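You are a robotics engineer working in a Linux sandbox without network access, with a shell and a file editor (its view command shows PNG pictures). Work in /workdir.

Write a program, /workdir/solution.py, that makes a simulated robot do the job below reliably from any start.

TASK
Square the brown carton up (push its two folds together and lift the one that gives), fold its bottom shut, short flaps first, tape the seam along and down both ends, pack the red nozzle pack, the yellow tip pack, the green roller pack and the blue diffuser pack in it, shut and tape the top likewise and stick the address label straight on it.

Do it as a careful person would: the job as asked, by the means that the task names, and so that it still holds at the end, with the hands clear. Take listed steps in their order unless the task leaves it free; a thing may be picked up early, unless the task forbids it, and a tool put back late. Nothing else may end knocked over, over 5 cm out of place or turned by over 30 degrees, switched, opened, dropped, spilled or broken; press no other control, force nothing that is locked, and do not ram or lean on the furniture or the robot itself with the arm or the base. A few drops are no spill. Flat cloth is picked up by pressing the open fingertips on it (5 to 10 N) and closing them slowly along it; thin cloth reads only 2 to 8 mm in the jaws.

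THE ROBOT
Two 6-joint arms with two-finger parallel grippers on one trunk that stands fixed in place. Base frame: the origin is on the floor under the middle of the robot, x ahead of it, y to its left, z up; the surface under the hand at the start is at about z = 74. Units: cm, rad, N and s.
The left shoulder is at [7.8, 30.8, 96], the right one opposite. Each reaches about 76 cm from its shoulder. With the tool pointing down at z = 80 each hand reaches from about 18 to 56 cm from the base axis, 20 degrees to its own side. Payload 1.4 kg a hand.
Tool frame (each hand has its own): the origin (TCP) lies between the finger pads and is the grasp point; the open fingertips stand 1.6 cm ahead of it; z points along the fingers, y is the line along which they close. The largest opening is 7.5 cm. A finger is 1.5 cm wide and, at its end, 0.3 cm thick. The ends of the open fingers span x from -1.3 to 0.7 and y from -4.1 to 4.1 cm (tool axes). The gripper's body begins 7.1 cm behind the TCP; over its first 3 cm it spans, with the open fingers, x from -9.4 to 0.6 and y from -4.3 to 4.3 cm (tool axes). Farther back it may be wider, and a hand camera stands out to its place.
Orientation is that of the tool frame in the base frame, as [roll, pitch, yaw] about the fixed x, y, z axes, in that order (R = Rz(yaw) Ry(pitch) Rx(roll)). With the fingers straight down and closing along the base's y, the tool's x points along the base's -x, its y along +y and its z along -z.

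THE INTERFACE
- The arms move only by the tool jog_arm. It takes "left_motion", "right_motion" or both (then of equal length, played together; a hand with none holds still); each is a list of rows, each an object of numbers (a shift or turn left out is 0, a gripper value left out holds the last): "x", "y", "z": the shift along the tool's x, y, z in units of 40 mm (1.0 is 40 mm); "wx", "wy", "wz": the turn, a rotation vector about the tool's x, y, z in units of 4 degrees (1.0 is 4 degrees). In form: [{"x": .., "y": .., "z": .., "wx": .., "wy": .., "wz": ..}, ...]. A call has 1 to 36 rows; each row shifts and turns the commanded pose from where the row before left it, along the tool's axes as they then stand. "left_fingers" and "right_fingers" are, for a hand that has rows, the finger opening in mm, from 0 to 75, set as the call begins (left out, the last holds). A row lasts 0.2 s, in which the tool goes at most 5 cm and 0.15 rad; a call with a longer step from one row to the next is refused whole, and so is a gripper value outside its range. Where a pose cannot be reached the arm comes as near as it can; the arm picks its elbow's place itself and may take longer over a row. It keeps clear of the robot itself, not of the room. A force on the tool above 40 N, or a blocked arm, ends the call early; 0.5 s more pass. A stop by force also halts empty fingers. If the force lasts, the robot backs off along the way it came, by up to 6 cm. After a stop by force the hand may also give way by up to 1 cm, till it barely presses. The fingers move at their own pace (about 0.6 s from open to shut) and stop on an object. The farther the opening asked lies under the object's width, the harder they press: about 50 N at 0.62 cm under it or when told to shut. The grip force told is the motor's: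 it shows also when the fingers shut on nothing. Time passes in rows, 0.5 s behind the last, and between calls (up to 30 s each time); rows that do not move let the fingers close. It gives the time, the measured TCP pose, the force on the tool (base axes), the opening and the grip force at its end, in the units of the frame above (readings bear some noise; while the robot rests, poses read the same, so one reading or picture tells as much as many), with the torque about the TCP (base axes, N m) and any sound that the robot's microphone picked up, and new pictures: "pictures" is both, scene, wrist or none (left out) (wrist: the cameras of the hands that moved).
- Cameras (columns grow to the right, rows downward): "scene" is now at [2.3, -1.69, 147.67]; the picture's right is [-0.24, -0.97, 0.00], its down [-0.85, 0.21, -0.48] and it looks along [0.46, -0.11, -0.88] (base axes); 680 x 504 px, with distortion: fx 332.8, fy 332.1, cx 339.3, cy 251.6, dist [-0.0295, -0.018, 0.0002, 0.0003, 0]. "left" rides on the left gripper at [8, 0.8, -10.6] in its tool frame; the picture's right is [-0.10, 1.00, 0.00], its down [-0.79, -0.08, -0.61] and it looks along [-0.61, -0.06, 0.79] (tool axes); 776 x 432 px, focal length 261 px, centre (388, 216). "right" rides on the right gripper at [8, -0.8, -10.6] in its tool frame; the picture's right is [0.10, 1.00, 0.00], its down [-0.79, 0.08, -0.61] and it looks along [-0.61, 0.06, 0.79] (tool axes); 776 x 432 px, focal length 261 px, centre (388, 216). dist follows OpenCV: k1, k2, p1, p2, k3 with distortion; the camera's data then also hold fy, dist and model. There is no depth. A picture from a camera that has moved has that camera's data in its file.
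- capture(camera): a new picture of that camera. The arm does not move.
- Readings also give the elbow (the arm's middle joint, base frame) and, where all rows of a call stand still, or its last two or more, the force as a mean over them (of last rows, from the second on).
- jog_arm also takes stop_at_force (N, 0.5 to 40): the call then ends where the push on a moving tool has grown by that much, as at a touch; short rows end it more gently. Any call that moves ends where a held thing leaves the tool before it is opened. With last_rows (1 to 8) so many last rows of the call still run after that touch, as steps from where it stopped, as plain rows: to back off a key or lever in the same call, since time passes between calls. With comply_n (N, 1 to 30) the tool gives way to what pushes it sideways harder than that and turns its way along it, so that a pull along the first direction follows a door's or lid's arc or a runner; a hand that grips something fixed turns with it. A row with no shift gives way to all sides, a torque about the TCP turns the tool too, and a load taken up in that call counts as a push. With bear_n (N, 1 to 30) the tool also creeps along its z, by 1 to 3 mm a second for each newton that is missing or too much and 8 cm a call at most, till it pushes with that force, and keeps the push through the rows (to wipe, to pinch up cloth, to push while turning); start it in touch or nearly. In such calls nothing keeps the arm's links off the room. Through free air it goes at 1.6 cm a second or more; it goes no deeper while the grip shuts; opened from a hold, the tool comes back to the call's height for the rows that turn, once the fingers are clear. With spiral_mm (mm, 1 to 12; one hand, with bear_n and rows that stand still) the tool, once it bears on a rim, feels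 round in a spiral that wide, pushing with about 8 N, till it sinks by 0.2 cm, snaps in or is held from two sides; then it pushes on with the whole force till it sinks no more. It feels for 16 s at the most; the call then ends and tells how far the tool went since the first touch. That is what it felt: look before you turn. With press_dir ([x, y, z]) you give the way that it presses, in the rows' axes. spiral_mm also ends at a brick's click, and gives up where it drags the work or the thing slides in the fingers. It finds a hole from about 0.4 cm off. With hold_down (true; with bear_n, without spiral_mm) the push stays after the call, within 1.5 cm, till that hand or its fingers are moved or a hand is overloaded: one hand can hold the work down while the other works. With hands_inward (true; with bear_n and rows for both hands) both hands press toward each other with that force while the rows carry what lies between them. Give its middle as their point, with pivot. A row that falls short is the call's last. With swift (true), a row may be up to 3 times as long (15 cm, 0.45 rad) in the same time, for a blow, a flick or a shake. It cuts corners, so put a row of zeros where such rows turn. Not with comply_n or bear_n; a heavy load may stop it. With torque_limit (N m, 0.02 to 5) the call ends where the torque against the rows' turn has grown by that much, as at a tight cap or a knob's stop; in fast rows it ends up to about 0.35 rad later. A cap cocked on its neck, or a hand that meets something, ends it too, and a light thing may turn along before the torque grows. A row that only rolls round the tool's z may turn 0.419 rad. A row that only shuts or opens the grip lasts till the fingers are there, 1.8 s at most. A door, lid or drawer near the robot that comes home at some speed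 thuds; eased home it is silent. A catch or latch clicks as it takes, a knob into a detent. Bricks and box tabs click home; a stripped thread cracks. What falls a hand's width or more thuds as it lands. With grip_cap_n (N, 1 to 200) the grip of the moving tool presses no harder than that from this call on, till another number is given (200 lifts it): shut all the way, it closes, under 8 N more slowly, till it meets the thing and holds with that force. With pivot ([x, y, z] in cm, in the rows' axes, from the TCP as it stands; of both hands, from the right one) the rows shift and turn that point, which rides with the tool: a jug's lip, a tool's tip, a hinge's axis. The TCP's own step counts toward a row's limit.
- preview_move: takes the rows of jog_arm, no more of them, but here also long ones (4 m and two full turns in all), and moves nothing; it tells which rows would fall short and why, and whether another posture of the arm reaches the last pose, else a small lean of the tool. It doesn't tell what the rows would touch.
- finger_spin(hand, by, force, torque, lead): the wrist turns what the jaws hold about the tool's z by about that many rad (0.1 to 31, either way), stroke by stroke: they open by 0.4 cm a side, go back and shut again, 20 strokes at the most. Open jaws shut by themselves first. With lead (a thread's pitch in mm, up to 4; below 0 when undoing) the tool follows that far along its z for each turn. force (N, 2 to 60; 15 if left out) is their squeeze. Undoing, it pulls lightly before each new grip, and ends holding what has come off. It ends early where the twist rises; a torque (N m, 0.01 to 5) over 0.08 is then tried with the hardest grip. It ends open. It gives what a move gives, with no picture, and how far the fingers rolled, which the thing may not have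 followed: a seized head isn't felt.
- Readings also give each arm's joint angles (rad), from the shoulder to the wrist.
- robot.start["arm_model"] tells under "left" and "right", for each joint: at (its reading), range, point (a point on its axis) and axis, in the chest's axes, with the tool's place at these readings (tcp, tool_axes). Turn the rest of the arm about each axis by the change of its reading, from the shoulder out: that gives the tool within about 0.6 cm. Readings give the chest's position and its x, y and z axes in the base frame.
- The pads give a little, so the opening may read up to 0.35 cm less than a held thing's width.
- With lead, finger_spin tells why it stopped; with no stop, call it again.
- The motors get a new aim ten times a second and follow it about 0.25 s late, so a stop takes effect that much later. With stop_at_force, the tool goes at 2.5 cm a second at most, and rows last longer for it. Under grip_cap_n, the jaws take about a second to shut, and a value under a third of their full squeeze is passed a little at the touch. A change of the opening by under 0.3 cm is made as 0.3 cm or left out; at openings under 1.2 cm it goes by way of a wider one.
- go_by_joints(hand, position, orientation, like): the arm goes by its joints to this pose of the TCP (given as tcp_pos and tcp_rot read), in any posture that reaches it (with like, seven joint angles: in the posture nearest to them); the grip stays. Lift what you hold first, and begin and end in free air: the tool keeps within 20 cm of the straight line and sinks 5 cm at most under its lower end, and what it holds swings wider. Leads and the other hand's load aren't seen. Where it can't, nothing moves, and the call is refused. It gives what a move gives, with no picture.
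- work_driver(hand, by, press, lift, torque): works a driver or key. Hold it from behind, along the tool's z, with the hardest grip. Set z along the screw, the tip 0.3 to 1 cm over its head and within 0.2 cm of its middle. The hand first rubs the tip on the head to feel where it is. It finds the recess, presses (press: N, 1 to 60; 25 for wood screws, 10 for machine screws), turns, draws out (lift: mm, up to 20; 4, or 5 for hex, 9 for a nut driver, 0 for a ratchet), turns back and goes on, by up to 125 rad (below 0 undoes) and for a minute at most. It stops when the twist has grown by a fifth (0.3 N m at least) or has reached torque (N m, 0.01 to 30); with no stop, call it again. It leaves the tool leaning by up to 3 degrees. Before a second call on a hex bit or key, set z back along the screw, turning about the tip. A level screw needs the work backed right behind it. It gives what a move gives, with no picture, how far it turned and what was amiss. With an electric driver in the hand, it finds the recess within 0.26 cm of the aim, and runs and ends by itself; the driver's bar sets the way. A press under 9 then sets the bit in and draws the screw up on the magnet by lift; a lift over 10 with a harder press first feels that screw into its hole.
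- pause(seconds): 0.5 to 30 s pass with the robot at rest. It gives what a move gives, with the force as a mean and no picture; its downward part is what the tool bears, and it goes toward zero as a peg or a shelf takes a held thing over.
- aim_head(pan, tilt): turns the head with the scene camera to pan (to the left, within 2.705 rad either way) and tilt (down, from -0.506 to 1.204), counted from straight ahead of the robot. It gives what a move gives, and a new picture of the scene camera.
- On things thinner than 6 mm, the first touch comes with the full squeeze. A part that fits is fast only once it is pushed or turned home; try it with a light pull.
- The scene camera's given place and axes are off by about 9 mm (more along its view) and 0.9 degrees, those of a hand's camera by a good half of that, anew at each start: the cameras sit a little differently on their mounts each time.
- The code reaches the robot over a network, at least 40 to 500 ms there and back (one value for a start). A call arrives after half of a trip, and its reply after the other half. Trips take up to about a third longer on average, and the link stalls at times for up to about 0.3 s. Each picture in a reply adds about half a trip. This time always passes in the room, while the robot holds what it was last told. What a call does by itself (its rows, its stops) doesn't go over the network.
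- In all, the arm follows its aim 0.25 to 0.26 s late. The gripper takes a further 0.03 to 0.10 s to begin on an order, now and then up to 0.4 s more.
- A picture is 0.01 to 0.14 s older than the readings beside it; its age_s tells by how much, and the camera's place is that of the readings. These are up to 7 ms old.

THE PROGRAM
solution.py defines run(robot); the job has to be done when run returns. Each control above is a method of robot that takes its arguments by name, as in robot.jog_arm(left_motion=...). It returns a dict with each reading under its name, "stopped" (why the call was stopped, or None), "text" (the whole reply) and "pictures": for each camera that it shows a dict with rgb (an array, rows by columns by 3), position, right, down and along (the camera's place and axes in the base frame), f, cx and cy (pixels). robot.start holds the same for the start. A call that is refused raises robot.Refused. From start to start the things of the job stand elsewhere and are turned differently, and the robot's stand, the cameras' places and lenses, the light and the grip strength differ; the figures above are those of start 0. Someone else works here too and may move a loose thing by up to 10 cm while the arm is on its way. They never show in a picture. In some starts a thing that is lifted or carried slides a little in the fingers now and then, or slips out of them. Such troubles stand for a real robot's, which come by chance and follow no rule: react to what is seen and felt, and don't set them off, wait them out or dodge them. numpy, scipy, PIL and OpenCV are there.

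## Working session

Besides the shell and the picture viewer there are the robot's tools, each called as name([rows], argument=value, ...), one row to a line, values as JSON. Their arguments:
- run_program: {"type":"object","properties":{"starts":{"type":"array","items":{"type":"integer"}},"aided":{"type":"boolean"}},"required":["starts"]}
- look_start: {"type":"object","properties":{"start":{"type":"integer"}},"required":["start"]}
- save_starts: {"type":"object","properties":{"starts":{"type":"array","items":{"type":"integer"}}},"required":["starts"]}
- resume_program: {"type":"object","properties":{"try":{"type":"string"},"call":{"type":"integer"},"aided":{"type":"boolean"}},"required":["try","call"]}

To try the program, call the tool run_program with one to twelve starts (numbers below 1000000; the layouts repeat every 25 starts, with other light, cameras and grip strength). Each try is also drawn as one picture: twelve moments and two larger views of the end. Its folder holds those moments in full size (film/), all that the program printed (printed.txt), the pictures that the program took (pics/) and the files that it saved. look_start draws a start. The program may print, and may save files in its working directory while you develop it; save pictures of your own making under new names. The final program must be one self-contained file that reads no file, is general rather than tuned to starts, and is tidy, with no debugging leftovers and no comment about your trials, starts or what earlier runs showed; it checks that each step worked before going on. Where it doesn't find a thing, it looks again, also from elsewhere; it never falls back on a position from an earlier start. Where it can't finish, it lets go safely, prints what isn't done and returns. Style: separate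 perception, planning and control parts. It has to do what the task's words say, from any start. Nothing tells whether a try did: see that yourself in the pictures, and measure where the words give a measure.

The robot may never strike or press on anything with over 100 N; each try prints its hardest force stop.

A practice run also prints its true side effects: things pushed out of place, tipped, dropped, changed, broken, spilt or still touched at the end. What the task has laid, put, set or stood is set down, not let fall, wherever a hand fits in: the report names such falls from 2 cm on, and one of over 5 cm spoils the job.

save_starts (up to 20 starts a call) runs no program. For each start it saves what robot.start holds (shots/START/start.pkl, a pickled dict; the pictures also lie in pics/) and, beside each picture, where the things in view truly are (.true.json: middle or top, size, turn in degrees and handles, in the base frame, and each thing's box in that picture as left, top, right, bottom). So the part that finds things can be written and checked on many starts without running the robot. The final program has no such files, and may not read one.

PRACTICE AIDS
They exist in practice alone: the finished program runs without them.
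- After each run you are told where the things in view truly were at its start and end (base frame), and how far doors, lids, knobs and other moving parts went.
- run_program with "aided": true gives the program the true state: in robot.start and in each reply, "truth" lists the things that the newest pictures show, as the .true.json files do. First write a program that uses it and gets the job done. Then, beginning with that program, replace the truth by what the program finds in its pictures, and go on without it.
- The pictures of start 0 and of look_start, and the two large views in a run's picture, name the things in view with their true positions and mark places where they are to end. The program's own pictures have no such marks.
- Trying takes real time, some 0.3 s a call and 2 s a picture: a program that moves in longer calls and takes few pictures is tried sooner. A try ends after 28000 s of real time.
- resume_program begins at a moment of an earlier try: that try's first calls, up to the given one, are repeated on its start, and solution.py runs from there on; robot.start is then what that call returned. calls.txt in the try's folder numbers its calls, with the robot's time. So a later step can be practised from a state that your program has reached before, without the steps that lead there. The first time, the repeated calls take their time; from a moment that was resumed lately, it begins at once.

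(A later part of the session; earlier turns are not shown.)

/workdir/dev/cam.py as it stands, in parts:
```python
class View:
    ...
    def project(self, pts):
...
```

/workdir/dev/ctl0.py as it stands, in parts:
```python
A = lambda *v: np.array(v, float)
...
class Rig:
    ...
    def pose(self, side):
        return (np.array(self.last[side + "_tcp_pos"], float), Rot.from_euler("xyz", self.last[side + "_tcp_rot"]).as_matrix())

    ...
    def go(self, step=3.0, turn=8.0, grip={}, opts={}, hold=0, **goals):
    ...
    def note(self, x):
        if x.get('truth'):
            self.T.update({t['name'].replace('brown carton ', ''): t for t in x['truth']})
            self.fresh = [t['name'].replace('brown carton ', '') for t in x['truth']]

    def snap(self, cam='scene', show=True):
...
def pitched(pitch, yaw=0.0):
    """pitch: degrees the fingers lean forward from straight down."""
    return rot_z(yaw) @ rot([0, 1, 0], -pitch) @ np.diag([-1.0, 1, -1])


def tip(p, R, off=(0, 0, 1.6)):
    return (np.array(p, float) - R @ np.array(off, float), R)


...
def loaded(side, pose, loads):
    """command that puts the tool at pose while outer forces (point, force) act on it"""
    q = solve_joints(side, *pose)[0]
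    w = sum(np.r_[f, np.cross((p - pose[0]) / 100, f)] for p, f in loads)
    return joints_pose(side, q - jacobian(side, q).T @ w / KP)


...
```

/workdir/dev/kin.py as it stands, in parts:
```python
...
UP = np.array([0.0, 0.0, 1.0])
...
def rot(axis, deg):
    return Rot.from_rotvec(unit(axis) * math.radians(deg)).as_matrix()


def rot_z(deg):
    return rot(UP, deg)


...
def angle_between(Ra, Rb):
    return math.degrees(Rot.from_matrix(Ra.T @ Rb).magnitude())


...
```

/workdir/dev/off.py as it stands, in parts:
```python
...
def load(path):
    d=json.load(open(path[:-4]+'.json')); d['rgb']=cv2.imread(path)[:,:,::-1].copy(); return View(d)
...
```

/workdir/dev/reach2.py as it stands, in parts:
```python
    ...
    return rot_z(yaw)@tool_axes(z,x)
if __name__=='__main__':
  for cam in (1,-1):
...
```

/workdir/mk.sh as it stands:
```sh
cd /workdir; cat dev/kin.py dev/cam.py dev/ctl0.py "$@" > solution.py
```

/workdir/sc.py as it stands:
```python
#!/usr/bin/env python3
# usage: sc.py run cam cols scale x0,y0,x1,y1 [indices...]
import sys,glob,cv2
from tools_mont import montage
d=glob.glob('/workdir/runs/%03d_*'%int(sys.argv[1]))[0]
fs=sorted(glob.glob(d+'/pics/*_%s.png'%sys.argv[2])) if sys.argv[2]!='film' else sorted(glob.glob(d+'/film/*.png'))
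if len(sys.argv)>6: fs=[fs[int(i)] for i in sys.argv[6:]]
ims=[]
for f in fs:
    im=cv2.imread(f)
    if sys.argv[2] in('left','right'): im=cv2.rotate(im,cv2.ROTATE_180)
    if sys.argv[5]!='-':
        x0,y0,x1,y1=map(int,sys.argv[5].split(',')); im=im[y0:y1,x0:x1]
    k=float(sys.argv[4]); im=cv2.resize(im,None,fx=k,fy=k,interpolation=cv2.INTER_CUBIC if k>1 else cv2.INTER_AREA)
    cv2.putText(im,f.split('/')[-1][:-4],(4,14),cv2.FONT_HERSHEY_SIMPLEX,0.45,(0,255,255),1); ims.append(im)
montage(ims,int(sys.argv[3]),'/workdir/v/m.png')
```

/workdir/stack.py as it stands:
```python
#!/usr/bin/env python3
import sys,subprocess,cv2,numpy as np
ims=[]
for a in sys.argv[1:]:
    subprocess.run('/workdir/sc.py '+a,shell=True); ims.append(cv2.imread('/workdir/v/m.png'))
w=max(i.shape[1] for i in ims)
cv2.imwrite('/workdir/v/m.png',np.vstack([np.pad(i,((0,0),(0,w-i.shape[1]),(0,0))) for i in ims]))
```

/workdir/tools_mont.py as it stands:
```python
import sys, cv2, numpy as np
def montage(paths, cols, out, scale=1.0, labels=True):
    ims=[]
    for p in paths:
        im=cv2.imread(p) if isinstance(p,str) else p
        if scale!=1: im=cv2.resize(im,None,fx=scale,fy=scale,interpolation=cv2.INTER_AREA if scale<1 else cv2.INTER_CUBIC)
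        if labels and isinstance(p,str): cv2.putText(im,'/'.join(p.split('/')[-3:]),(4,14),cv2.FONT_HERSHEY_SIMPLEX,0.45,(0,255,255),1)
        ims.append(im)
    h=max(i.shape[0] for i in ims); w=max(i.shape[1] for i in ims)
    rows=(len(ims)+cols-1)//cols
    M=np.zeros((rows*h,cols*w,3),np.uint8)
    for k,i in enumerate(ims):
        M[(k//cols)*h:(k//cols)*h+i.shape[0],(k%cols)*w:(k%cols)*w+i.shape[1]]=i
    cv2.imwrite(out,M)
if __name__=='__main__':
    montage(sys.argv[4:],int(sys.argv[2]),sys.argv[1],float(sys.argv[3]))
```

run_program(starts=[5], aided=true)

```text
start 5: the program ran to its end; ended at 92 s after 88 calls; force stops 0; side effects: none; picture: runs/022_start5/film.png
truly, at the start (base frame, cm): brown carton middle [43.0, -13.4, 74.2], turned -96.0 degrees; red nozzle pack middle [39.0, 21.1, 75.5], turned -96.0 degrees; brown carton inside top [38.5, -13.0, 81.8], turned -96.0 degrees; yellow tip pack middle [34.0, 10.4, 75.4], turned -117.0 degrees; green roller pack middle [51.1, 8.7, 75.6], turned 92.0 degrees; blue diffuser pack middle [47.7, 25.8, 75.5], turned -115.0 degrees; address label middle [67.2, 13.6, 81.5], turned -99.0 degrees; brown carton left bottom flap middle [34.9, -9.1, 74.8], turned to 0.0 degrees (shut 90.0, open 0.0); brown carton front bottom flap middle [34.1, -12.5, 74.2], turned to 0.0 degrees (shut 90.0, open 0.0); brown carton left wall middle [43.3, -9.9, 74.8], turned to 2.0 degrees (shut 90.0, open 0.0); brown carton back bottom flap middle [32.7, -27.5, 75.1], turned to 0.0 degrees (shut 90.0, open 0.0); brown carton back wall middle [41.5, -28.3, 75.1], turned to 178.0 degrees (shut 90.0, open 0.0); brown carton left top flap middle [51.8, -10.7, 74.8], turned to 0.0 degrees (shut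 90.0, open 0.0); brown carton front top flap middle [51.8, -14.3, 74.2], turned to 0.0 degrees (shut 90.0, open 0.0); brown carton back top flap middle [50.4, -29.2, 75.1], turned to 0.0 degrees (shut 90.0, open 0.0); red tape gun middle [56.8, -42.5, 76.9], turned 15.0 degrees
truly, at the end (base frame, cm): brown carton middle [40.0, -22.5, 74.2], turned -81.0 degrees; red nozzle pack middle [39.0, 21.1, 75.5], turned -96.0 degrees; brown carton inside top [35.6, -23.2, 81.8], turned -81.0 degrees; yellow tip pack middle [34.0, 10.4, 75.4], turned -117.0 degrees; green roller pack middle [51.4, 8.6, 75.6], turned 92.0 degrees; blue diffuser pack middle [47.7, 25.8, 75.5], turned -115.0 degrees; address label middle [67.2, 13.6, 81.5], turned -99.0 degrees; brown carton right wall middle [42.9, -40.8, 74.4], turned to 2.0 degrees (shut 90.0, open 0.0); brown carton right bottom flap middle [34.5, -42.1, 74.4], turned to -0.0 degrees (shut 90.0, open 0.0); brown carton back wall middle [42.4, -37.3, 75.1], turned to 178.0 degrees (shut 90.0, open 0.0); brown carton left wall middle [39.4, -19.0, 74.8], turned to 2.0 degrees (shut 90.0, open 0.0); brown carton back bottom flap middle [33.6, -38.7, 75.1], turned to 0.0 degrees (shut 90.0, open 0.0); brown carton left top flap middle [47.8, -17.7, 74.8], turned to 0.0 degrees (shut 90.0, open 0.0); brown carton left bottom flap middle [31.1, -20.3, 74.8], turned to 0.0 degrees (shut 90.0, open 0.0); brown carton back top flap middle [51.1, -35.9, 75.1], turned to -0.0 degrees (shut 90.0, open 0.0); brown carton front top flap middle [48.8, -21.1, 74.2], turned to 0.0 degrees (shut 90.0, open 0.0)
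truly, parts that move: brown carton left bottom flap turns from 90 (shut) to 0 (open) degrees: 0 at the start, 0 to 0 on the way, 0 at the end; brown carton front bottom flap turns from 90 (shut) to 0 (open) degrees: 0 at the start, 0 to 0.1 on the way, 0.1 at the end; brown carton left wall turns from 90 (shut) to 0 (open) degrees: 2 at the start, 2 to 2 on the way, 2 at the end; brown carton back bottom flap turns from 90 (shut) to 0 (open) degrees: 0 at the start, 0 to 0 on the way, 0 at the end; brown carton back wall turns from 90 (shut) to 0 (open) degrees: 178 at the start, 178 to 178 on the way, 178 at the end; brown carton left top flap turns from 90 (shut) to 0 (open) degrees: 0 at the start, 0 to 0 on the way, 0 at the end; brown carton front top flap turns from 90 (shut) to 0 (open) degrees: 0 at the start, 0 to 0 on the way, 0 at the end; brown carton back top flap turns from 90 (shut) to 0 (open) degrees: 0 at the start, 0 to 0 on the way, -0 at the end
 0.8, -0.4] R [-1.57  7.63  3.51] [1.8, -1.9, -0.3] None
!! unreachable right 1 2 -0.02 [-0.55  1.05  1.19  1.56  0.65 -0.4 ]
  # 63 22 lw 2.0 tilt 0 [40.5, -20.6, 74.2] L [-1.45 -2.68  0.24] [-2.4, 1.9, 1.3] R [-1.82  8.67  3.85] [3.7, -3.3, -0.9] None
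!! unreachable right 0 15 -0.0 [-0.56  1.06  1.18  1.54  0.67 -0.4 ]
   #66 ([40.5, -20.6, 74.2], -84.0, 0) {'rw': 2.0, 'lw': 2.0, 'ltf': 0.0, 'rbof': -0.0, 'baw': 178.0, 'lbof': 0.0, 'babof': 0.0, 'ftf': 0.0, 'batf': 0.0}
!! unreachable right 1 2 -0.22 [-0.69  1.37  0.43  1.75  0.88 -0.6 ]
!! unreachable right 0 5 -0.17 [-0.69  1.37  0.48  1.71  0.88 -0.6 ]
!! unreachable right 0 8 -0.04 [-0.69  1.44  0.53  1.58  0.88 -0.6 ]
LIFT 0.45 0.3279455523421291 3.6032580230925504 [-3.2, 4.2, 7.0] [-0.4, -2.5, 12.9]
!! unreachable right 3 4 -0.09 [-0.69  1.4   0.53  1.63  0.88 -0.6 ]
!! unreachable right 0 3 -0.01 [-0.68  1.33  0.67  1.54  0.88 -0.58]
  heights -0.46721002442345405 0.3072734001036821 0.3896044744788014
  # 73 4 lw 2.0 tilt 0 [40.4, -20.3, 74.2] L [-0.15  0.07 -0.03] [-1.6, 3.0, 7.4] R [-0.82  2.8   0.04] [1.1, -1.9, -1.3] None
  # 75 7 lw 2.0 tilt 0 [40.4, -20.3, 74.2] L [-0.15  0.03  0.01] [-2.5, 4.3, 7.9] R [-1.14  4.12  0.52] [0.6, -0.8, -0.7] None
!! unreachable right 2 3 -0.02 [-0.6   1.14  0.98  1.56  0.78 -0.51]
  # 77 10 lw 2.0 tilt 0 [40.4, -20.3, 74.2] L [-0.17 -0.06  0.09] [0.8, 5.4, 7.6] R [-1.24  5.26  1.17] [-2.8, 2.3, 0.3] None
!! unreachable right 1 2 -0.06 [-0.59  1.14  0.99  1.6   0.76 -0.5 ]
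  # 79 13 lw 2.0 tilt 0 [40.4, -21.3, 74.2] L [-0.62 -1.07  0.13] [-2.7, 2.9, 4.4] R [-1.39  6.38  1.83] [0.8, -0.8, 0.0] None
!! unreachable right 1 2 -0.1 [-0.57  1.15  0.99  1.63  0.73 -0.5 ]
  # 81 16 lw 2.0 tilt 0 [40.3, -21.6, 74.2] L [-0.57 -1.47  0.19] [0.3, 0.1, 2.1] R [-1.61  7.66  2.45] [-1.4, 0.5, 0.6] None
!! unreachable right 1 2 -0.14 [-0.56  1.15  1.    1.67  0.71 -0.49]
  # 83 19 lw 2.0 tilt 0 [40.1, -22.0, 74.2] L [-0.65 -1.86  0.26] [-1.4, 1.4, 1.5] R [-1.7   8.79  3.07] [1.8, -2.6, -0.6] None
!! unreachable right 1 2 -0.17 [-0.55  1.16  1.01  1.71  0.69 -0.48]
  # 85 22 lw 2.0 tilt 0 [40.0, -22.5, 74.2] L [-0.83 -2.46  0.5 ] [0.1, 0.9, 0.1] R [-1.93  9.34  3.2 ] [-4.6, 3.1, 0.6] None
!! unreachable right 0 16 -0.16 [-0.56  1.16  0.99  1.7   0.7  -0.48]
!! unreachable right 4 5 -0.05 [-0.68  1.25  0.7   1.59  0.88 -0.58]
   #88 ([40.0, -22.5, 74.2], -81.0, 0) {'rw': 2.0, 'rbof': -0.0, 'baw': 178.0, 'lw': 2.0, 'babof': 0.0, 'ltf': 0.0, 'lbof': 0.0, 'batf': -0.0, 'ftf': 0.0}
```

```bash
cd /workdir && head -32 runs/022_start5/printed.txt | cut -c1-190; ./stack.py "22 scene 4 0.9 200,150,620,420 0 1 2 3" "22 left 2 0.9 - 0" "22 right 2 0.9 - 0"
```

```text
LIFT 0.55 0.8501392065143847 1.0332769894340288 [-3.7, 0.8, 6.7] [-5.5, 3.4, 11.0]
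  heights -0.5713668673530037 0.30885786227217693 0.6420039654719005
  # 7 4 lw 2.0 tilt 0 [43.0, -13.4, 74.2] L [-0.45  0.31 -0.76] [-2.8, 2.7, 7.4] R [-0.44  1.59  0.48] [-1.2, -0.1, 0.0] None
  # 9 7 lw 2.0 tilt 0 [43.0, -13.4, 74.2] L [-0.45  0.21 -0.65] [-0.2, 3.7, 6.8] R [-0.82  2.8   0.79] [-0.5, 0.7, 0.8] None
  # 11 10 lw 2.0 tilt 0 [43.0, -13.4, 74.2] L [-0.45  0.13 -0.63] [0.3, 4.7, 6.3] R [-0.96  3.93  1.17] [1.1, -1.5, -2.2] None
  # 13 13 lw 2.0 tilt 0 [42.7, -14.5, 74.2] L [-1.52 -1.32 -0.62] [-4.2, 2.6, 4.0] R [-1.07  5.08  1.81] [0.4, -1.3, -0.5] None
  # 15 16 lw 2.0 tilt 0 [42.5, -15.1, 74.2] L [-1.71 -1.96 -0.54] [3.1, -0.1, 0.7] R [-1.43  6.15  2.39] [2.6, -3.7, -1.6] None
  # 17 19 lw 2.0 tilt 0 [42.4, -15.5, 74.2] L [-1.99 -2.38 -0.53] [0.3, 0.4, 2.8] R [-1.99  7.2   2.88] [0.7, -1.3, -0.1] None
  # 19 22 lw 2.0 tilt 0 [42.3, -16.2, 74.2] L [-2.39 -3.07 -0.46] [3.9, -2.3, 0.4] R [-2.07  8.1   3.62] [0.5, -0.7, -0.1] None
   #22 ([42.3, -16.2, 74.2], -92.0, 0) {'rw': 2.0, 'rbof': -0.0, 'baw': 178.0, 'lw': 2.0, 'babof': 0.0, 'ltf': 0.0, 'batf': 0.0, 'lbof': 0.0, 'ftf': 0.0}
LIFT 0.3 0.1926859607758189 2.2778485158459603 [-3.9, 4.7, 6.7] [-4.6, -0.3, 10.8]
  heights -0.6913046857990794 0.3088198206708199 0.31084565590670366
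  # 29 4 lw 2.0 tilt 0 [42.3, -16.2, 74.2] L [-0.14  0.05 -0.05] [-4.1, 4.0, 9.0] R [-0.28  1.68  0.69] [0.4, -0.2, 1.0] None
  # 31 7 lw 2.0 tilt 0 [42.3, -16.2, 74.2] L [-0.17 -0.02  0.02] [-1.3, 5.2, 9.7] R [-0.86  2.82  0.8 ] [0.3, -1.5, -0.1] None
  # 33 10 lw 2.0 tilt 0 [42.3, -16.2, 74.2] L [-0.2  -0.11  0.03] [-1.2, 6.4, 7.8] R [-1.06  4.15  1.24] [0.6, -1.1, -0.6] None
  # 35 13 lw 2.0 tilt 0 [42.0, -17.4, 74.2] L [-1.08 -1.66  0.13] [2.2, -0.2, 2.7] R [-1.21  5.23  1.93] [1.8, -1.2, 0.3] None
  # 37 16 lw 2.0 tilt 0 [41.9, -17.7, 74.2] L [-1.33 -2.05  0.16] [-1.1, 1.0, 2.8] R [-1.47  6.43  2.67] [1.8, -1.0, -1.3] None
  # 39 19 lw 2.0 tilt 0 [41.7, -18.2, 74.2] L [-1.36 -2.62  0.18] [-0.6, 1.4, 2.4] R [-1.78  7.44  3.24] [0.6, -1.1, -0.1] None
  # 41 22 lw 2.0 tilt 0 [41.5, -18.7, 74.2] L [-1.68 -3.06  0.2 ] [0.3, 1.2, 3.6] R [-2.01  8.41  3.78] [0.4, -0.7, 0.2] None
   #44 ([41.5, -18.7, 74.2], -88.0, 0) {'rw': 2.0, 'rbof': -0.0, 'baw': 178.0, 'lw': 2.0, 'babof': 0.0, 'ltf': 0.0, 'batf': 0.0, 'lbof': 0.0, 'ftf': 0.0}
LIFT 0.8 0.264753730459546 3.557550598232737 [-4.6, 7.6, 9.8] [-4.4, 1.3, 11.8]
  heights -0.6253015710967675 0.394213180606485 0.7811656001577916
  # 51 4 lw 2.0 tilt 0 [41.5, -18.6, 74.2] L [-0.23  0.08 -0.01] [0.2, 2.0, 7.2] R [-0.43  1.7   0.61] [-3.8, 3.7, 1.8] None
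  # 53 7 lw 2.0 tilt 0 [41.5, -18.6, 74.2] L [-0.24  0.01  0.02] [0.6, 4.1, 8.9] R [-0.79  3.1   0.9 ] [3.5, -3.1, -2.1] None
  # 55 10 lw 2.0 tilt 0 [41.5, -18.6, 74.2] L [-0.22 -0.06  0.08] [-0.7, 5.0, 6.0] R [-1.03  4.26  1.42] [-1.5, 0.1, -0.3] None
  # 57 13 lw 2.0 tilt 0 [41.5, -18.6, 74.2] L [-0.23 -0.29  0.14] [0.9, 3.3, 4.8] R [-1.23  5.32  2.27] [-1.1, -0.1, -0.1] None
  # 59 16 lw 2.0 tilt 0 [40.8, -20.0, 74.2] L [-1.19 -1.84  0.16] [-1.1, 2.2, 2.3] R [-1.36  6.5   2.75] [1.6, -0.7, -0.1] None
  # 61 19 lw 2.0 tilt 0 [40.7, -20.2, 74.2] L [-1.03 -2.23  0.26] [1.2, 0.8, -0.4] R [-1.57  7.63  3.51] [1.8, -1.9, -0.3] None
!! unreachable right 1 2 -0.02 [-0.55  1.05  1.19  1.56  0.65 -0.4 ]
  # 63 22 lw 2.0 tilt 0 [40.5, -20.6, 74.2] L [-1.45 -2.68  0.24] [-2.4, 1.9, 1.3] R [-1.82  8.67  3.85] [3.7, -3.3, -0.9] None
!! unreachable right 0 15 -0.0 [-0.56  1.06  1.18  1.54  0.67 -0.4 ]
   #66 ([40.5, -20.6, 74.2], -84.0, 0) {'rw': 2.0, 'lw': 2.0, 'ltf': 0.0, 'rbof': -0.0, 'baw': 178.0, 'lbof': 0.0, 'babof': 0.0, 'ftf': 0.0, 'batf': 0.0}
```

View /workdir/v/m.png

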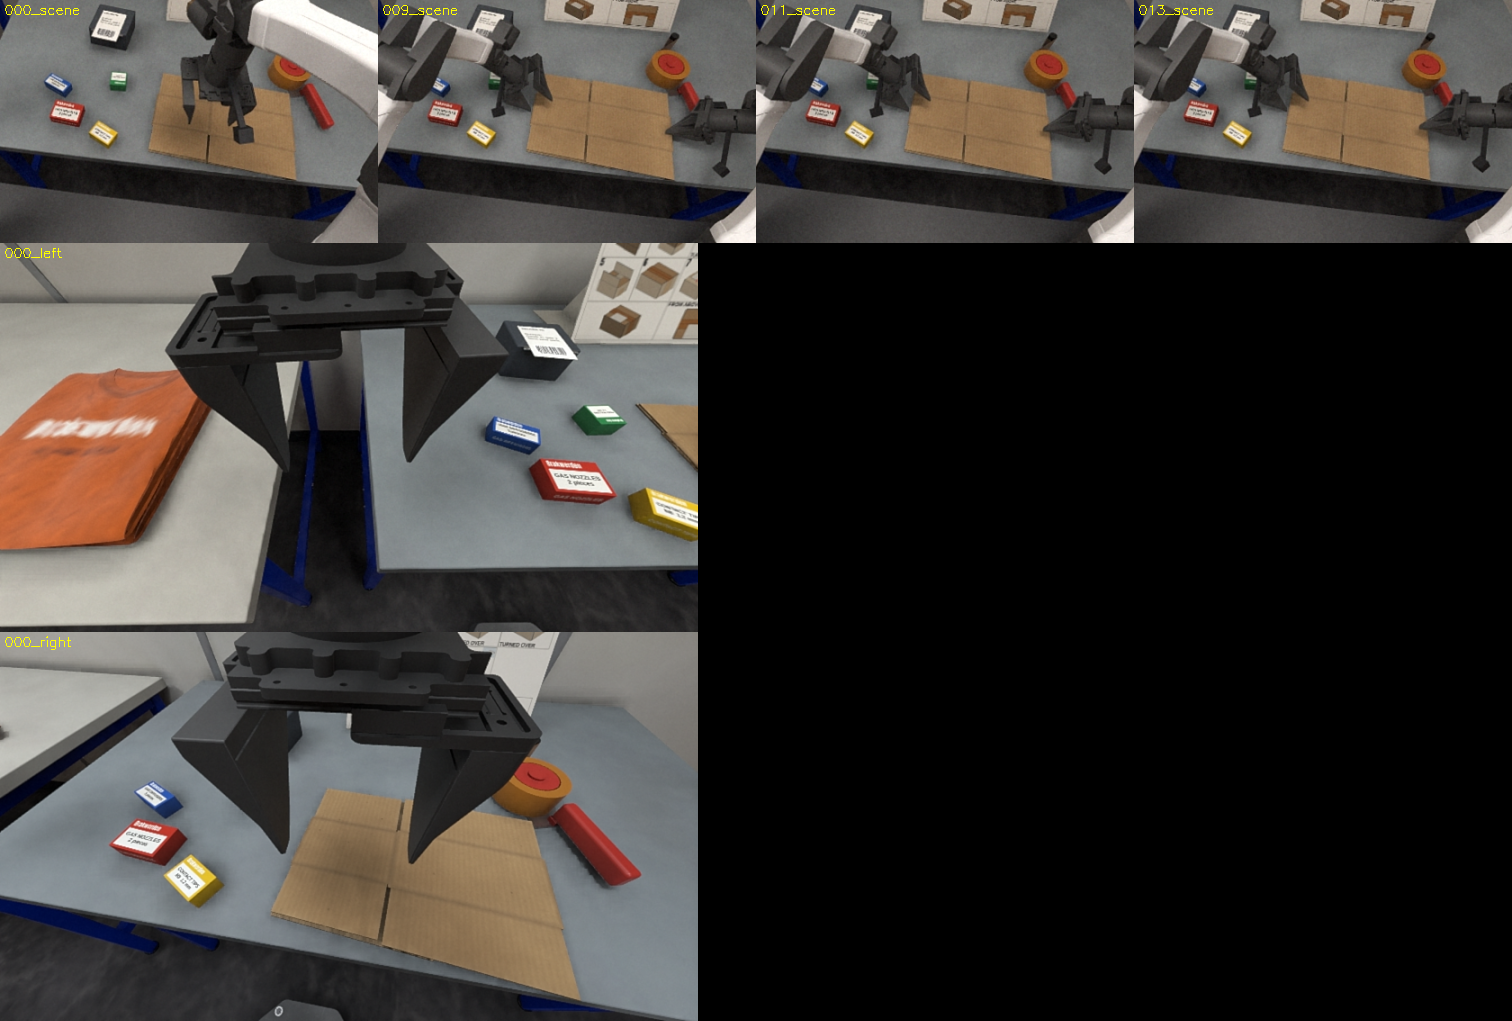

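```bash
cd /workdir/dev && cat > top.py <<'E'
from off import *
ims=[]
def top(v,k=3):
    xs=np.arange(105,5,-1/k); ys=np.arange(55,-75,-1/k)
    Y,X=np.meshgrid(ys,xs); p=v.project(np.stack([X,Y,0*X+74],-1)).astype(np.float32)
    im=cv2.remap(v.rgb[:,:,::-1].copy(),p[...,0],p[...,1],cv2.INTER_LINEAR)
    for x in range(10,105,10):
        for y in range(-70,55,10): cv2.circle(im,(int((55-y)*k),int((105-x)*k)),2 if (y==0 or x==50) else 1,(255,255,0),-1)
    return im
if __name__=='__main__':
  for s in range(25):
    im=top(load(f'/workdir/shots/{s}/pics/000_scene.png')); cv2.putText(im,str(s),(4,18),0,0.6,(0,255,255),2); ims.append(im)
  montage(ims,5,'/workdir/v/m.png')
E
python3 top.py
```

```text
(no output)
```

View /workdir/v/m.png

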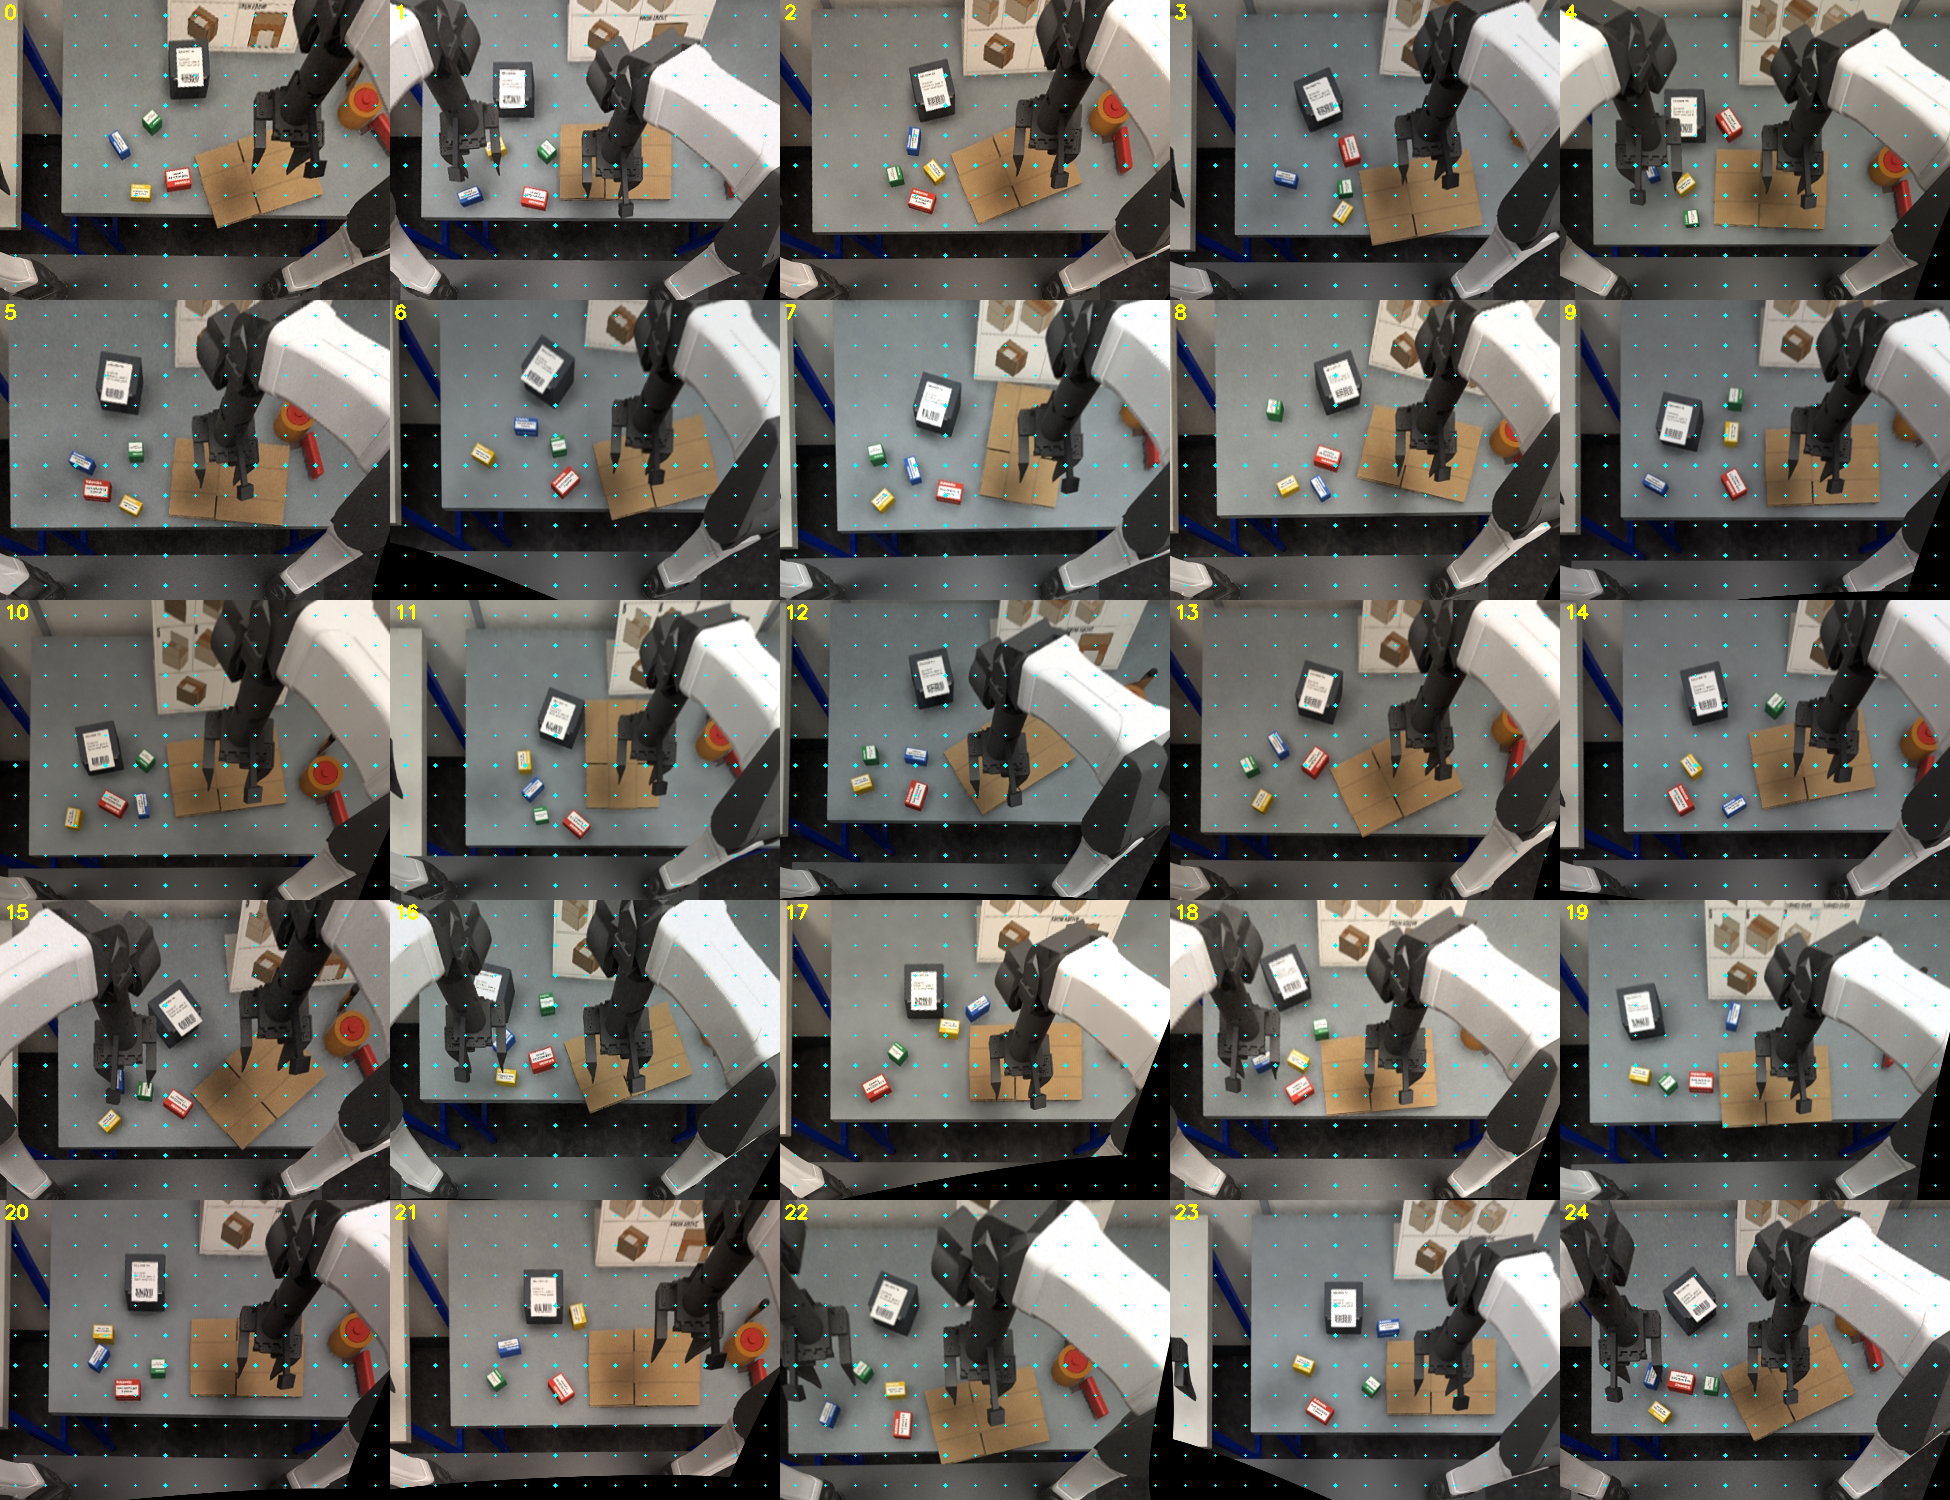

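```bash
cd /workdir && cat > dev/e8.py <<'E'
def run(robot):
    r = Rig(robot)
    r.note(robot.start)
    r.quiet=True
    for GAP,ROLL_L in ((0.7,30),(0.4,30),(1.0,30),(0.7,24)):
        OL=A(0,0.3,1.6); OR=A(0,-GAP/2-0.3,1.6)
        tipof=lambda s: r.pose(s)[0]+r.pose(s)[1]@(OL if s=='left' else OR)
        c = r.T['brown carton']; C0=A(*c['centre']); C0[2]=74; Rc=rot_z(c['yaw']+90)
        W=lambda x,y,z: C0+Rc@A(x,y,z)
        RL=Rc@rot_z(25)@rot([1,0,0],-ROLL_L)@pitched(0,0); RR=Rc@rot_z(-50)@rot([1,0,0],40)@pitched(0,0)
        L=lambda p: tip(p,RL,OL); Rt=lambda p: tip(p,RR,OR)
        r.go(left=L(W(-1,13.3,6)), right=Rt(W(-1,-29,6)), grip=dict(left=0,right=GAP*10))
        r.go(left=L(W(-1,13.3,2)), right=Rt(W(-1,-29,2)), step=1.5)
        r.go(left=L(W(-1,13.3,-1.3)), right=Rt(W(-1,-29,-1.3)), step=0.5)
        zl=tipof('left')[2]-74; zr=tipof('right')[2]-74; print('GAP',GAP,r.last['right_finger_gap'],zl,zr,r.last['left_contact_force'],r.last['right_contact_force'])
        r.go(left=L(W(-1,13.3,zl+.4)), right=Rt(W(-1,-29,zr+.3)), step=1.5)
        r.go(left=L(W(-1,10.8,zl+.2)), right=Rt(W(-1,-25.3,zr+.1)), step=1.0)
        a,c=tipof('left'),tipof('right')
        print('  at',Rc.T@(a-C0),Rc.T@(c-C0))
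        a[2]=74+zl; c[2]=74+zr
        d=Rc@A(0,1,0)
        for F,up in ((4,0),(7,1),(10,2.5),(13,3),(16,3),(19,3),(22,3)):
            cc=c+UP*up
            r.go(left=loaded('left',L(a),[(a,d*F*0.7+UP*7)]),right=loaded('right',Rt(cc),[(cc,-d*F+UP*(F*up/37+(up==0)*2))]), step=0.8,turn=2,opts=dict(pictures='wrist' if F==7 else 'none'))
            x=r.snap(show=False); t=r.T['brown carton']
            print('  #',r.n,F,'lw',r.T['left wall']['now'],'tilt',t['tilt'],'L',tipof('left')-a,r.last['left_contact_force'],round(angle_between(RL,r.pose('left')[1])),'R',tipof('right')-cc,r.last['right_contact_force'],round(angle_between(RR,r.pose('right')[1])),r.last['stopped'])
            if r.T['left wall']['now']>10 or r.last['stopped']: break
        r.go(left=L(a+UP*0.),right=Rt(c-d*1.0+UP*.5),step=0.8,turn=2)
        r.go(left=L(a+d*2+UP*3),right=Rt(c-d*2.5+UP*3),step=0.8,turn=2)
        r.snap()
E
./mk.sh dev/e8.py && ./dry.py 14 | grep '!!'
```

```text
(no output)
```

run_program(starts=[14], aided=true)

```text
start 14: the program ran to its end; ended at 106 s after 88 calls; force stops 0; side effects: none; picture: runs/023_start14/film.png
truly, at the start (base frame, cm): brown carton middle [49.0, -18.9, 74.2], turned -79.0 degrees; red nozzle pack middle [37.3, 15.5, 75.5], turned -151.0 degrees; brown carton inside top [44.6, -19.7, 81.8], turned -79.0 degrees; yellow tip pack middle [47.9, 12.0, 75.4], turned -144.0 degrees; green roller pack middle [66.7, -14.6, 75.6], turned 137.0 degrees; blue diffuser pack middle [35.2, -1.5, 75.5], turned -59.0 degrees; address label middle [65.6, 6.8, 81.5], turned -77.0 degrees; brown carton left bottom flap middle [40.0, -17.0, 74.8], turned to 0.0 degrees (shut 90.0, open 0.0); brown carton front bottom flap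 middle [40.2, -20.5, 74.2], turned to 0.0 degrees (shut 90.0, open 0.0); brown carton left wall middle [48.3, -15.4, 74.8], turned to 2.0 degrees (shut 90.0, open 0.0); brown carton back bottom flap middle [43.0, -35.2, 75.1], turned to 0.0 degrees (shut 90.0, open 0.0); brown carton back wall middle [51.7, -33.6, 75.1], turned to 178.0 degrees (shut 90.0, open 0.0); brown carton left top flap middle [56.7, -13.9, 74.8], turned to 0.0 degrees (shut 90.0, open 0.0); brown carton front top flap middle [57.7, -17.3, 74.2], turned to 0.0 degrees (shut 90.0, open 0.0); brown carton back top flap middle [60.4, -32.0, 75.1], turned to 0.0 degrees (shut 90.0, open 0.0)
truly, at the end (base frame, cm): brown carton middle [50.6, -24.9, 74.2], turned -80.0 degrees; red nozzle pack middle [37.3, 15.5, 75.5], turned -151.0 degrees; brown carton inside top [46.2, -25.7, 81.8], turned -80.0 degrees; yellow tip pack middle [47.9, 12.0, 75.4], turned -144.0 degrees; green roller pack middle [66.7, -14.6, 75.6], turned 137.0 degrees; blue diffuser pack middle [35.2, -1.5, 75.5], turned -59.0 degrees; address label middle [65.6, 6.8, 81.5], turned -77.0 degrees; brown carton back wall middle [53.3, -39.6, 75.1], turned to 178.0 degrees (shut 90.0, open 0.0); brown carton back bottom flap middle [44.5, -41.2, 75.1], turned to 0.0 degrees (shut 90.0, open 0.0); brown carton back top flap middle [62.0, -38.1, 75.1], turned to 0.0 degrees (shut 90.0, open 0.0); brown carton left wall middle [50.0, -21.4, 74.8], turned to 2.0 degrees (shut 90.0, open 0.0); brown carton left top flap middle [58.4, -19.9, 74.8], turned to 0.0 degrees (shut 90.0, open 0.0); brown carton left bottom flap middle [41.6, -22.9, 74.8], turned to 0.0 degrees (shut 90.0, open 0.0); red tape gun middle [54.7, -62.8,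 76.9], turned -23.0 degrees; brown carton front bottom flap middle [41.9, -26.4, 74.2], turned to 0.0 degrees (shut 90.0, open 0.0); brown carton front top flap middle [59.4, -23.3, 74.2], turned to 0.0 degrees (shut 90.0, open 0.0)
truly, parts that move: brown carton left bottom flap turns from 90 (shut) to 0 (open) degrees: 0 at the start, 0 to 0 on the way, 0 at the end; brown carton front bottom flap turns from 90 (shut) to 0 (open) degrees: 0 at the start, 0 to 0 on the way, 0 at the end; brown carton left wall turns from 90 (shut) to 0 (open) degrees: 2 at the start, 2 to 2 on the way, 2 at the end; brown carton back bottom flap turns from 90 (shut) to 0 (open) degrees: 0 at the start, 0 to 0 on the way, 0 at the end; brown carton back wall turns from 90 (shut) to 0 (open) degrees: 178 at the start, 178 to 178 on the way, 178 at the end; brown carton left top flap turns from 90 (shut) to 0 (open) degrees: 0 at the start, 0 to 0 on the way, 0 at the end; brown carton front top flap turns from 90 (shut) to 0 (open) degrees: 0 at the start, 0 to 0 on the way, 0 at the end; brown carton back top flap turns from 90 (shut) to 0 (open) degrees: 0 at the start, 0 to 0 on the way, 0 at the end
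ht 2 3 -0.17 [-0.64  1.54  0.24  1.33  0.87  0.06]
!! unreachable right 0 4 -0.1 [-0.63  1.54  0.24  1.32  0.87  0.07]
  at [ 0.42 13.64  0.82] [ -1.87 -21.71   0.73]
  # 51 4 lw 2.0 tilt 2 L [ 0.22 -0.32  0.02] [-3.1, 0.8, 8.4] 6 R [-2.13  5.07 -1.08] [-4.0, -1.8, 3.4] 4 None
  # 53 7 lw 2.0 tilt 2 L [ 0.18 -0.42  0.11] [-2.5, 0.8, 5.9] 6 R [-2.99  7.64 -0.75] [2.1, -0.6, -0.7] 10 None
  # 55 10 lw 2.0 tilt 2 L [ 0.03 -0.64  0.15] [-2.1, 2.8, 6.8] 7 R [-3.32  9.18 -0.44] [3.1, -2.7, -1.4] 13 None
  # 57 13 lw 2.0 tilt 2 L [ 0.   -0.77  0.25] [-2.8, 4.6, 6.2] 7 R [-4.04 10.83 -0.13] [0.0, -0.6, -0.7] 17 None
  # 59 16 lw 2.0 tilt 2 L [-0.01 -1.31  0.34] [-3.0, 5.5, 3.0] 8 R [-4.52 12.47  0.5 ] [2.0, -2.1, -0.2] 21 None
  # 61 19 lw 2.0 tilt 1 L [-0.48 -2.88  0.51] [-3.6, 3.2, 0.7] 10 R [-4.97 13.88  1.06] [-1.1, -0.5, 0.2] 25 None
  # 63 22 lw 2.0 tilt 2 L [-0.82 -4.03  1.01] [1.0, -0.1, 0.0] 13 R [-5.6  15.22  1.61] [-4.7, 3.4, 1.4] 29 None
   #66 ([50.2, -24.0, 74.2], -80.0, 0) {'baw': 178.0, 'babof': 0.0, 'batf': 0.0, 'lw': 2.0, 'ltf': 0.0, 'lbof': 0.0, 'fbof': 0.0, 'ftf': 0.0}
!! unreachable right 1 2 -0.2 [-0.66  1.46  0.24  1.4   0.87  0.06]
!! unreachable right 0 3 -0.19 [-0.66  1.49  0.24  1.38  0.87  0.06]
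!! unreachable right 6 7 -0.18 [-0.66  1.6   0.24  1.27  0.87  0.06]
GAP 0.7 0.61 0.5710522224757 1.484451993994412 [-6.4, 6.9, 11.3] [-7.2, 5.2, 9.8]
!! unreachable right 2 3 -0.18 [-0.66  1.54  0.24  1.32  0.87  0.06]
!! unreachable right 0 4 -0.12 [-0.64  1.54  0.24  1.31  0.87  0.07]
  at [-0.2  14.38  0.73] [ -2.1  -21.75   0.69]
  # 73 4 lw 2.0 tilt 2 L [ 0.79 -0.82  0.05] [1.5, -5.5, 5.9] 7 R [-2.24  5.02 -0.99] [-2.9, 2.4, 1.9] 4 None
  # 75 7 lw 2.0 tilt 2 L [ 0.75 -0.93  0.1 ] [-1.4, 0.9, 6.2] 7 R [-3.02  7.83 -0.71] [-1.7, 1.3, -0.2] 10 None
  # 77 10 lw 2.0 tilt 2 L [ 0.53 -1.19  0.14] [-5.5, 2.6, 4.2] 7 R [-3.51  9.38 -0.51] [4.2, -3.5, -2.6] 13 None
  # 79 13 lw 2.0 tilt 2 L [ 0.52 -1.3   0.27] [-0.6, 2.9, 5.6] 8 R [-4.1  10.96 -0.26] [2.8, -2.1, -0.6] 17 None
  # 81 16 lw 2.0 tilt 1 L [ 0.3  -2.1   0.31] [-5.9, 6.5, 5.4] 9 R [-4.47 12.4   0.38] [-0.3, 0.5, 1.0] 21 None
  # 83 19 lw 2.0 tilt 1 L [-0.25 -3.62  0.43] [-4.6, 5.3, 2.1] 11 R [-4.89 13.88  0.94] [-1.5, 0.7, 1.9] 25 None
  # 85 22 lw 2.0 tilt 2 L [-0.37 -4.74  1.02] [1.0, 0.2, 0.4] 14 R [-5.44 15.37  1.46] [1.6, -0.5, -1.2] 29 None
   #88 ([50.6, -24.9, 74.2], -80.0, 0) {'baw': 178.0, 'babof': 0.0, 'batf': 0.0, 'lw': 2.0, 'ltf': 0.0, 'lbof': 0.0, 'fbof': 0.0, 'ftf': 0.0}
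```

```bash
cd /workdir && head -24 runs/023_start14/printed.txt | cut -c1-170; ls runs/023_start14/pics | head -20; ./stack.py "23 scene 4 0.9 200,120,620,390 1 2 3 4" "23 left 2 0.9 - 1" "23 right 2 0.9 - 1"
```

```text
GAP 0.7 0.57 0.6495561079190111 1.556766446800367 [-5.6, 5.8, 8.9] [0.1, -0.9, 7.6]
  at [-1.04 10.72  1.09] [ -0.89 -25.6    1.83]
  # 7 4 lw 2.0 tilt 0 L [-0.12 -0.04  0.18] [-1.5, 4.1, 7.8] 0 R [-1.42  2.22 -0.6 ] [-4.9, 3.5, 0.9] 5 None
  # 9 7 lw 2.0 tilt 0 L [-0.05 -0.78  0.28] [0.4, 2.4, 5.5] 2 R [-1.78  4.01  0.09] [2.3, -2.1, -1.1] 9 None
  # 11 10 lw 2.0 tilt 0 L [-0.26 -1.61  0.41] [-1.1, 1.5, 2.7] 3 R [-2.42  5.69  0.32] [-5.8, 3.0, 0.3] 14 None
  # 13 13 lw 2.0 tilt 0 L [-0.52 -2.59  0.5 ] [-0.2, 1.9, 2.3] 5 R [-2.99  7.18  0.74] [0.7, -1.5, -0.7] 17 None
  # 15 16 lw 2.0 tilt 1 L [-0.68 -3.61  1.06] [-0.5, 1.2, 1.0] 7 R [-3.66  8.55  1.29] [2.7, -0.4, 1.0] 21 None
  # 17 19 lw 2.0 tilt 0 L [-0.4  -5.03  1.86] [2.9, -0.5, -0.5] 10 R [-4.21 10.14  1.76] [0.9, -0.9, -0.4] 25 None
  # 19 22 lw 2.0 tilt 0 L [-0.54 -6.13  2.66] [0.3, -0.3, -0.1] 12 R [-4.97 11.62  2.16] [4.6, -3.0, -1.4] 29 None
   #22 ([49.2, -23.3, 74.2], -75.0, 0) {'baw': 178.0, 'babof': 0.0, 'lw': 2.0, 'batf': 0.0, 'ltf': 0.0, 'lbof': 0.0, 'ftf': 0.0, 'fbof': 0.0}
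!! unreachable right 1 2 -0.35 [-0.62  1.47  0.24  1.44  0.87 -0.01]
!! unreachable right 0 3 -0.34 [-0.62  1.49  0.24  1.42  0.87 -0.01]
!! unreachable right 6 7 -0.33 [-0.62  1.6   0.24  1.31  0.87 -0.01]
GAP 0.4 0.39 0.6313530683624151 1.349504407318534 [-5.2, 8.0, 12.3] [-4.5, 3.1, 8.4]
!! unreachable right 1 2 -0.33 [-0.62  1.55  0.24  1.36  0.87 -0.01]
!! unreachable right 0 4 -0.26 [-0.61  1.55  0.24  1.35  0.87  0.  ]
  at [ 0.44 13.56  0.8 ] [ -1.91 -21.24  -0.15]
!! unreachable right 0 9 -0.04 [-0.57  1.55  0.24  1.33  0.87  0.05]
  # 29 4 lw 2.0 tilt 2 L [0.26 0.41 0.03] [1.1, -1.6, 8.3] 5 R [-1.98  5.34 -0.91] [0.6, -1.7, 1.6] 5 None
  # 31 7 lw 2.0 tilt 2 L [0.1  0.23 0.07] [-1.4, 2.4, 8.6] 5 R [-3.12  7.62 -0.91] [0.7, -1.3, -1.4] 10 None
  # 33 10 lw 2.0 tilt 2 L [0.05 0.07 0.13] [-2.2, 4.2, 8.2] 5 R [-3.69  8.99 -0.6 ] [-3.2, 3.5, 1.3] 14 None
  # 35 13 lw 2.0 tilt 2 L [0.04 0.02 0.19] [-3.9, 5.4, 5.5] 5 R [-4.1  10.58  0.07] [2.2, -2.3, -1.2] 17 None
  # 37 16 lw 2.0 tilt 1 L [ 0.09 -1.53  0.35] [-0.4, 2.4, 2.6] 8 R [-4.7  12.12  0.49] [-1.4, 0.4, 0.4] 21 None
  # 39 19 lw 2.0 tilt 0 L [ 0.28 -2.9   1.23] [-2.7, 1.0, 0.7] 11 R [-5.16 13.49  1.1 ] [2.2, -1.3, -0.7] 25 None
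000_left.json
000_left.png
000_right.json
000_right.png
000_scene.json
000_scene.png
009_scene.json
009_scene.png
010_left.json
010_left.png
010_right.json
010_right.png
011_scene.json
011_scene.png
013_scene.json
013_scene.png
015_scene.json
015_scene.png
017_scene.json
017_scene.png
```

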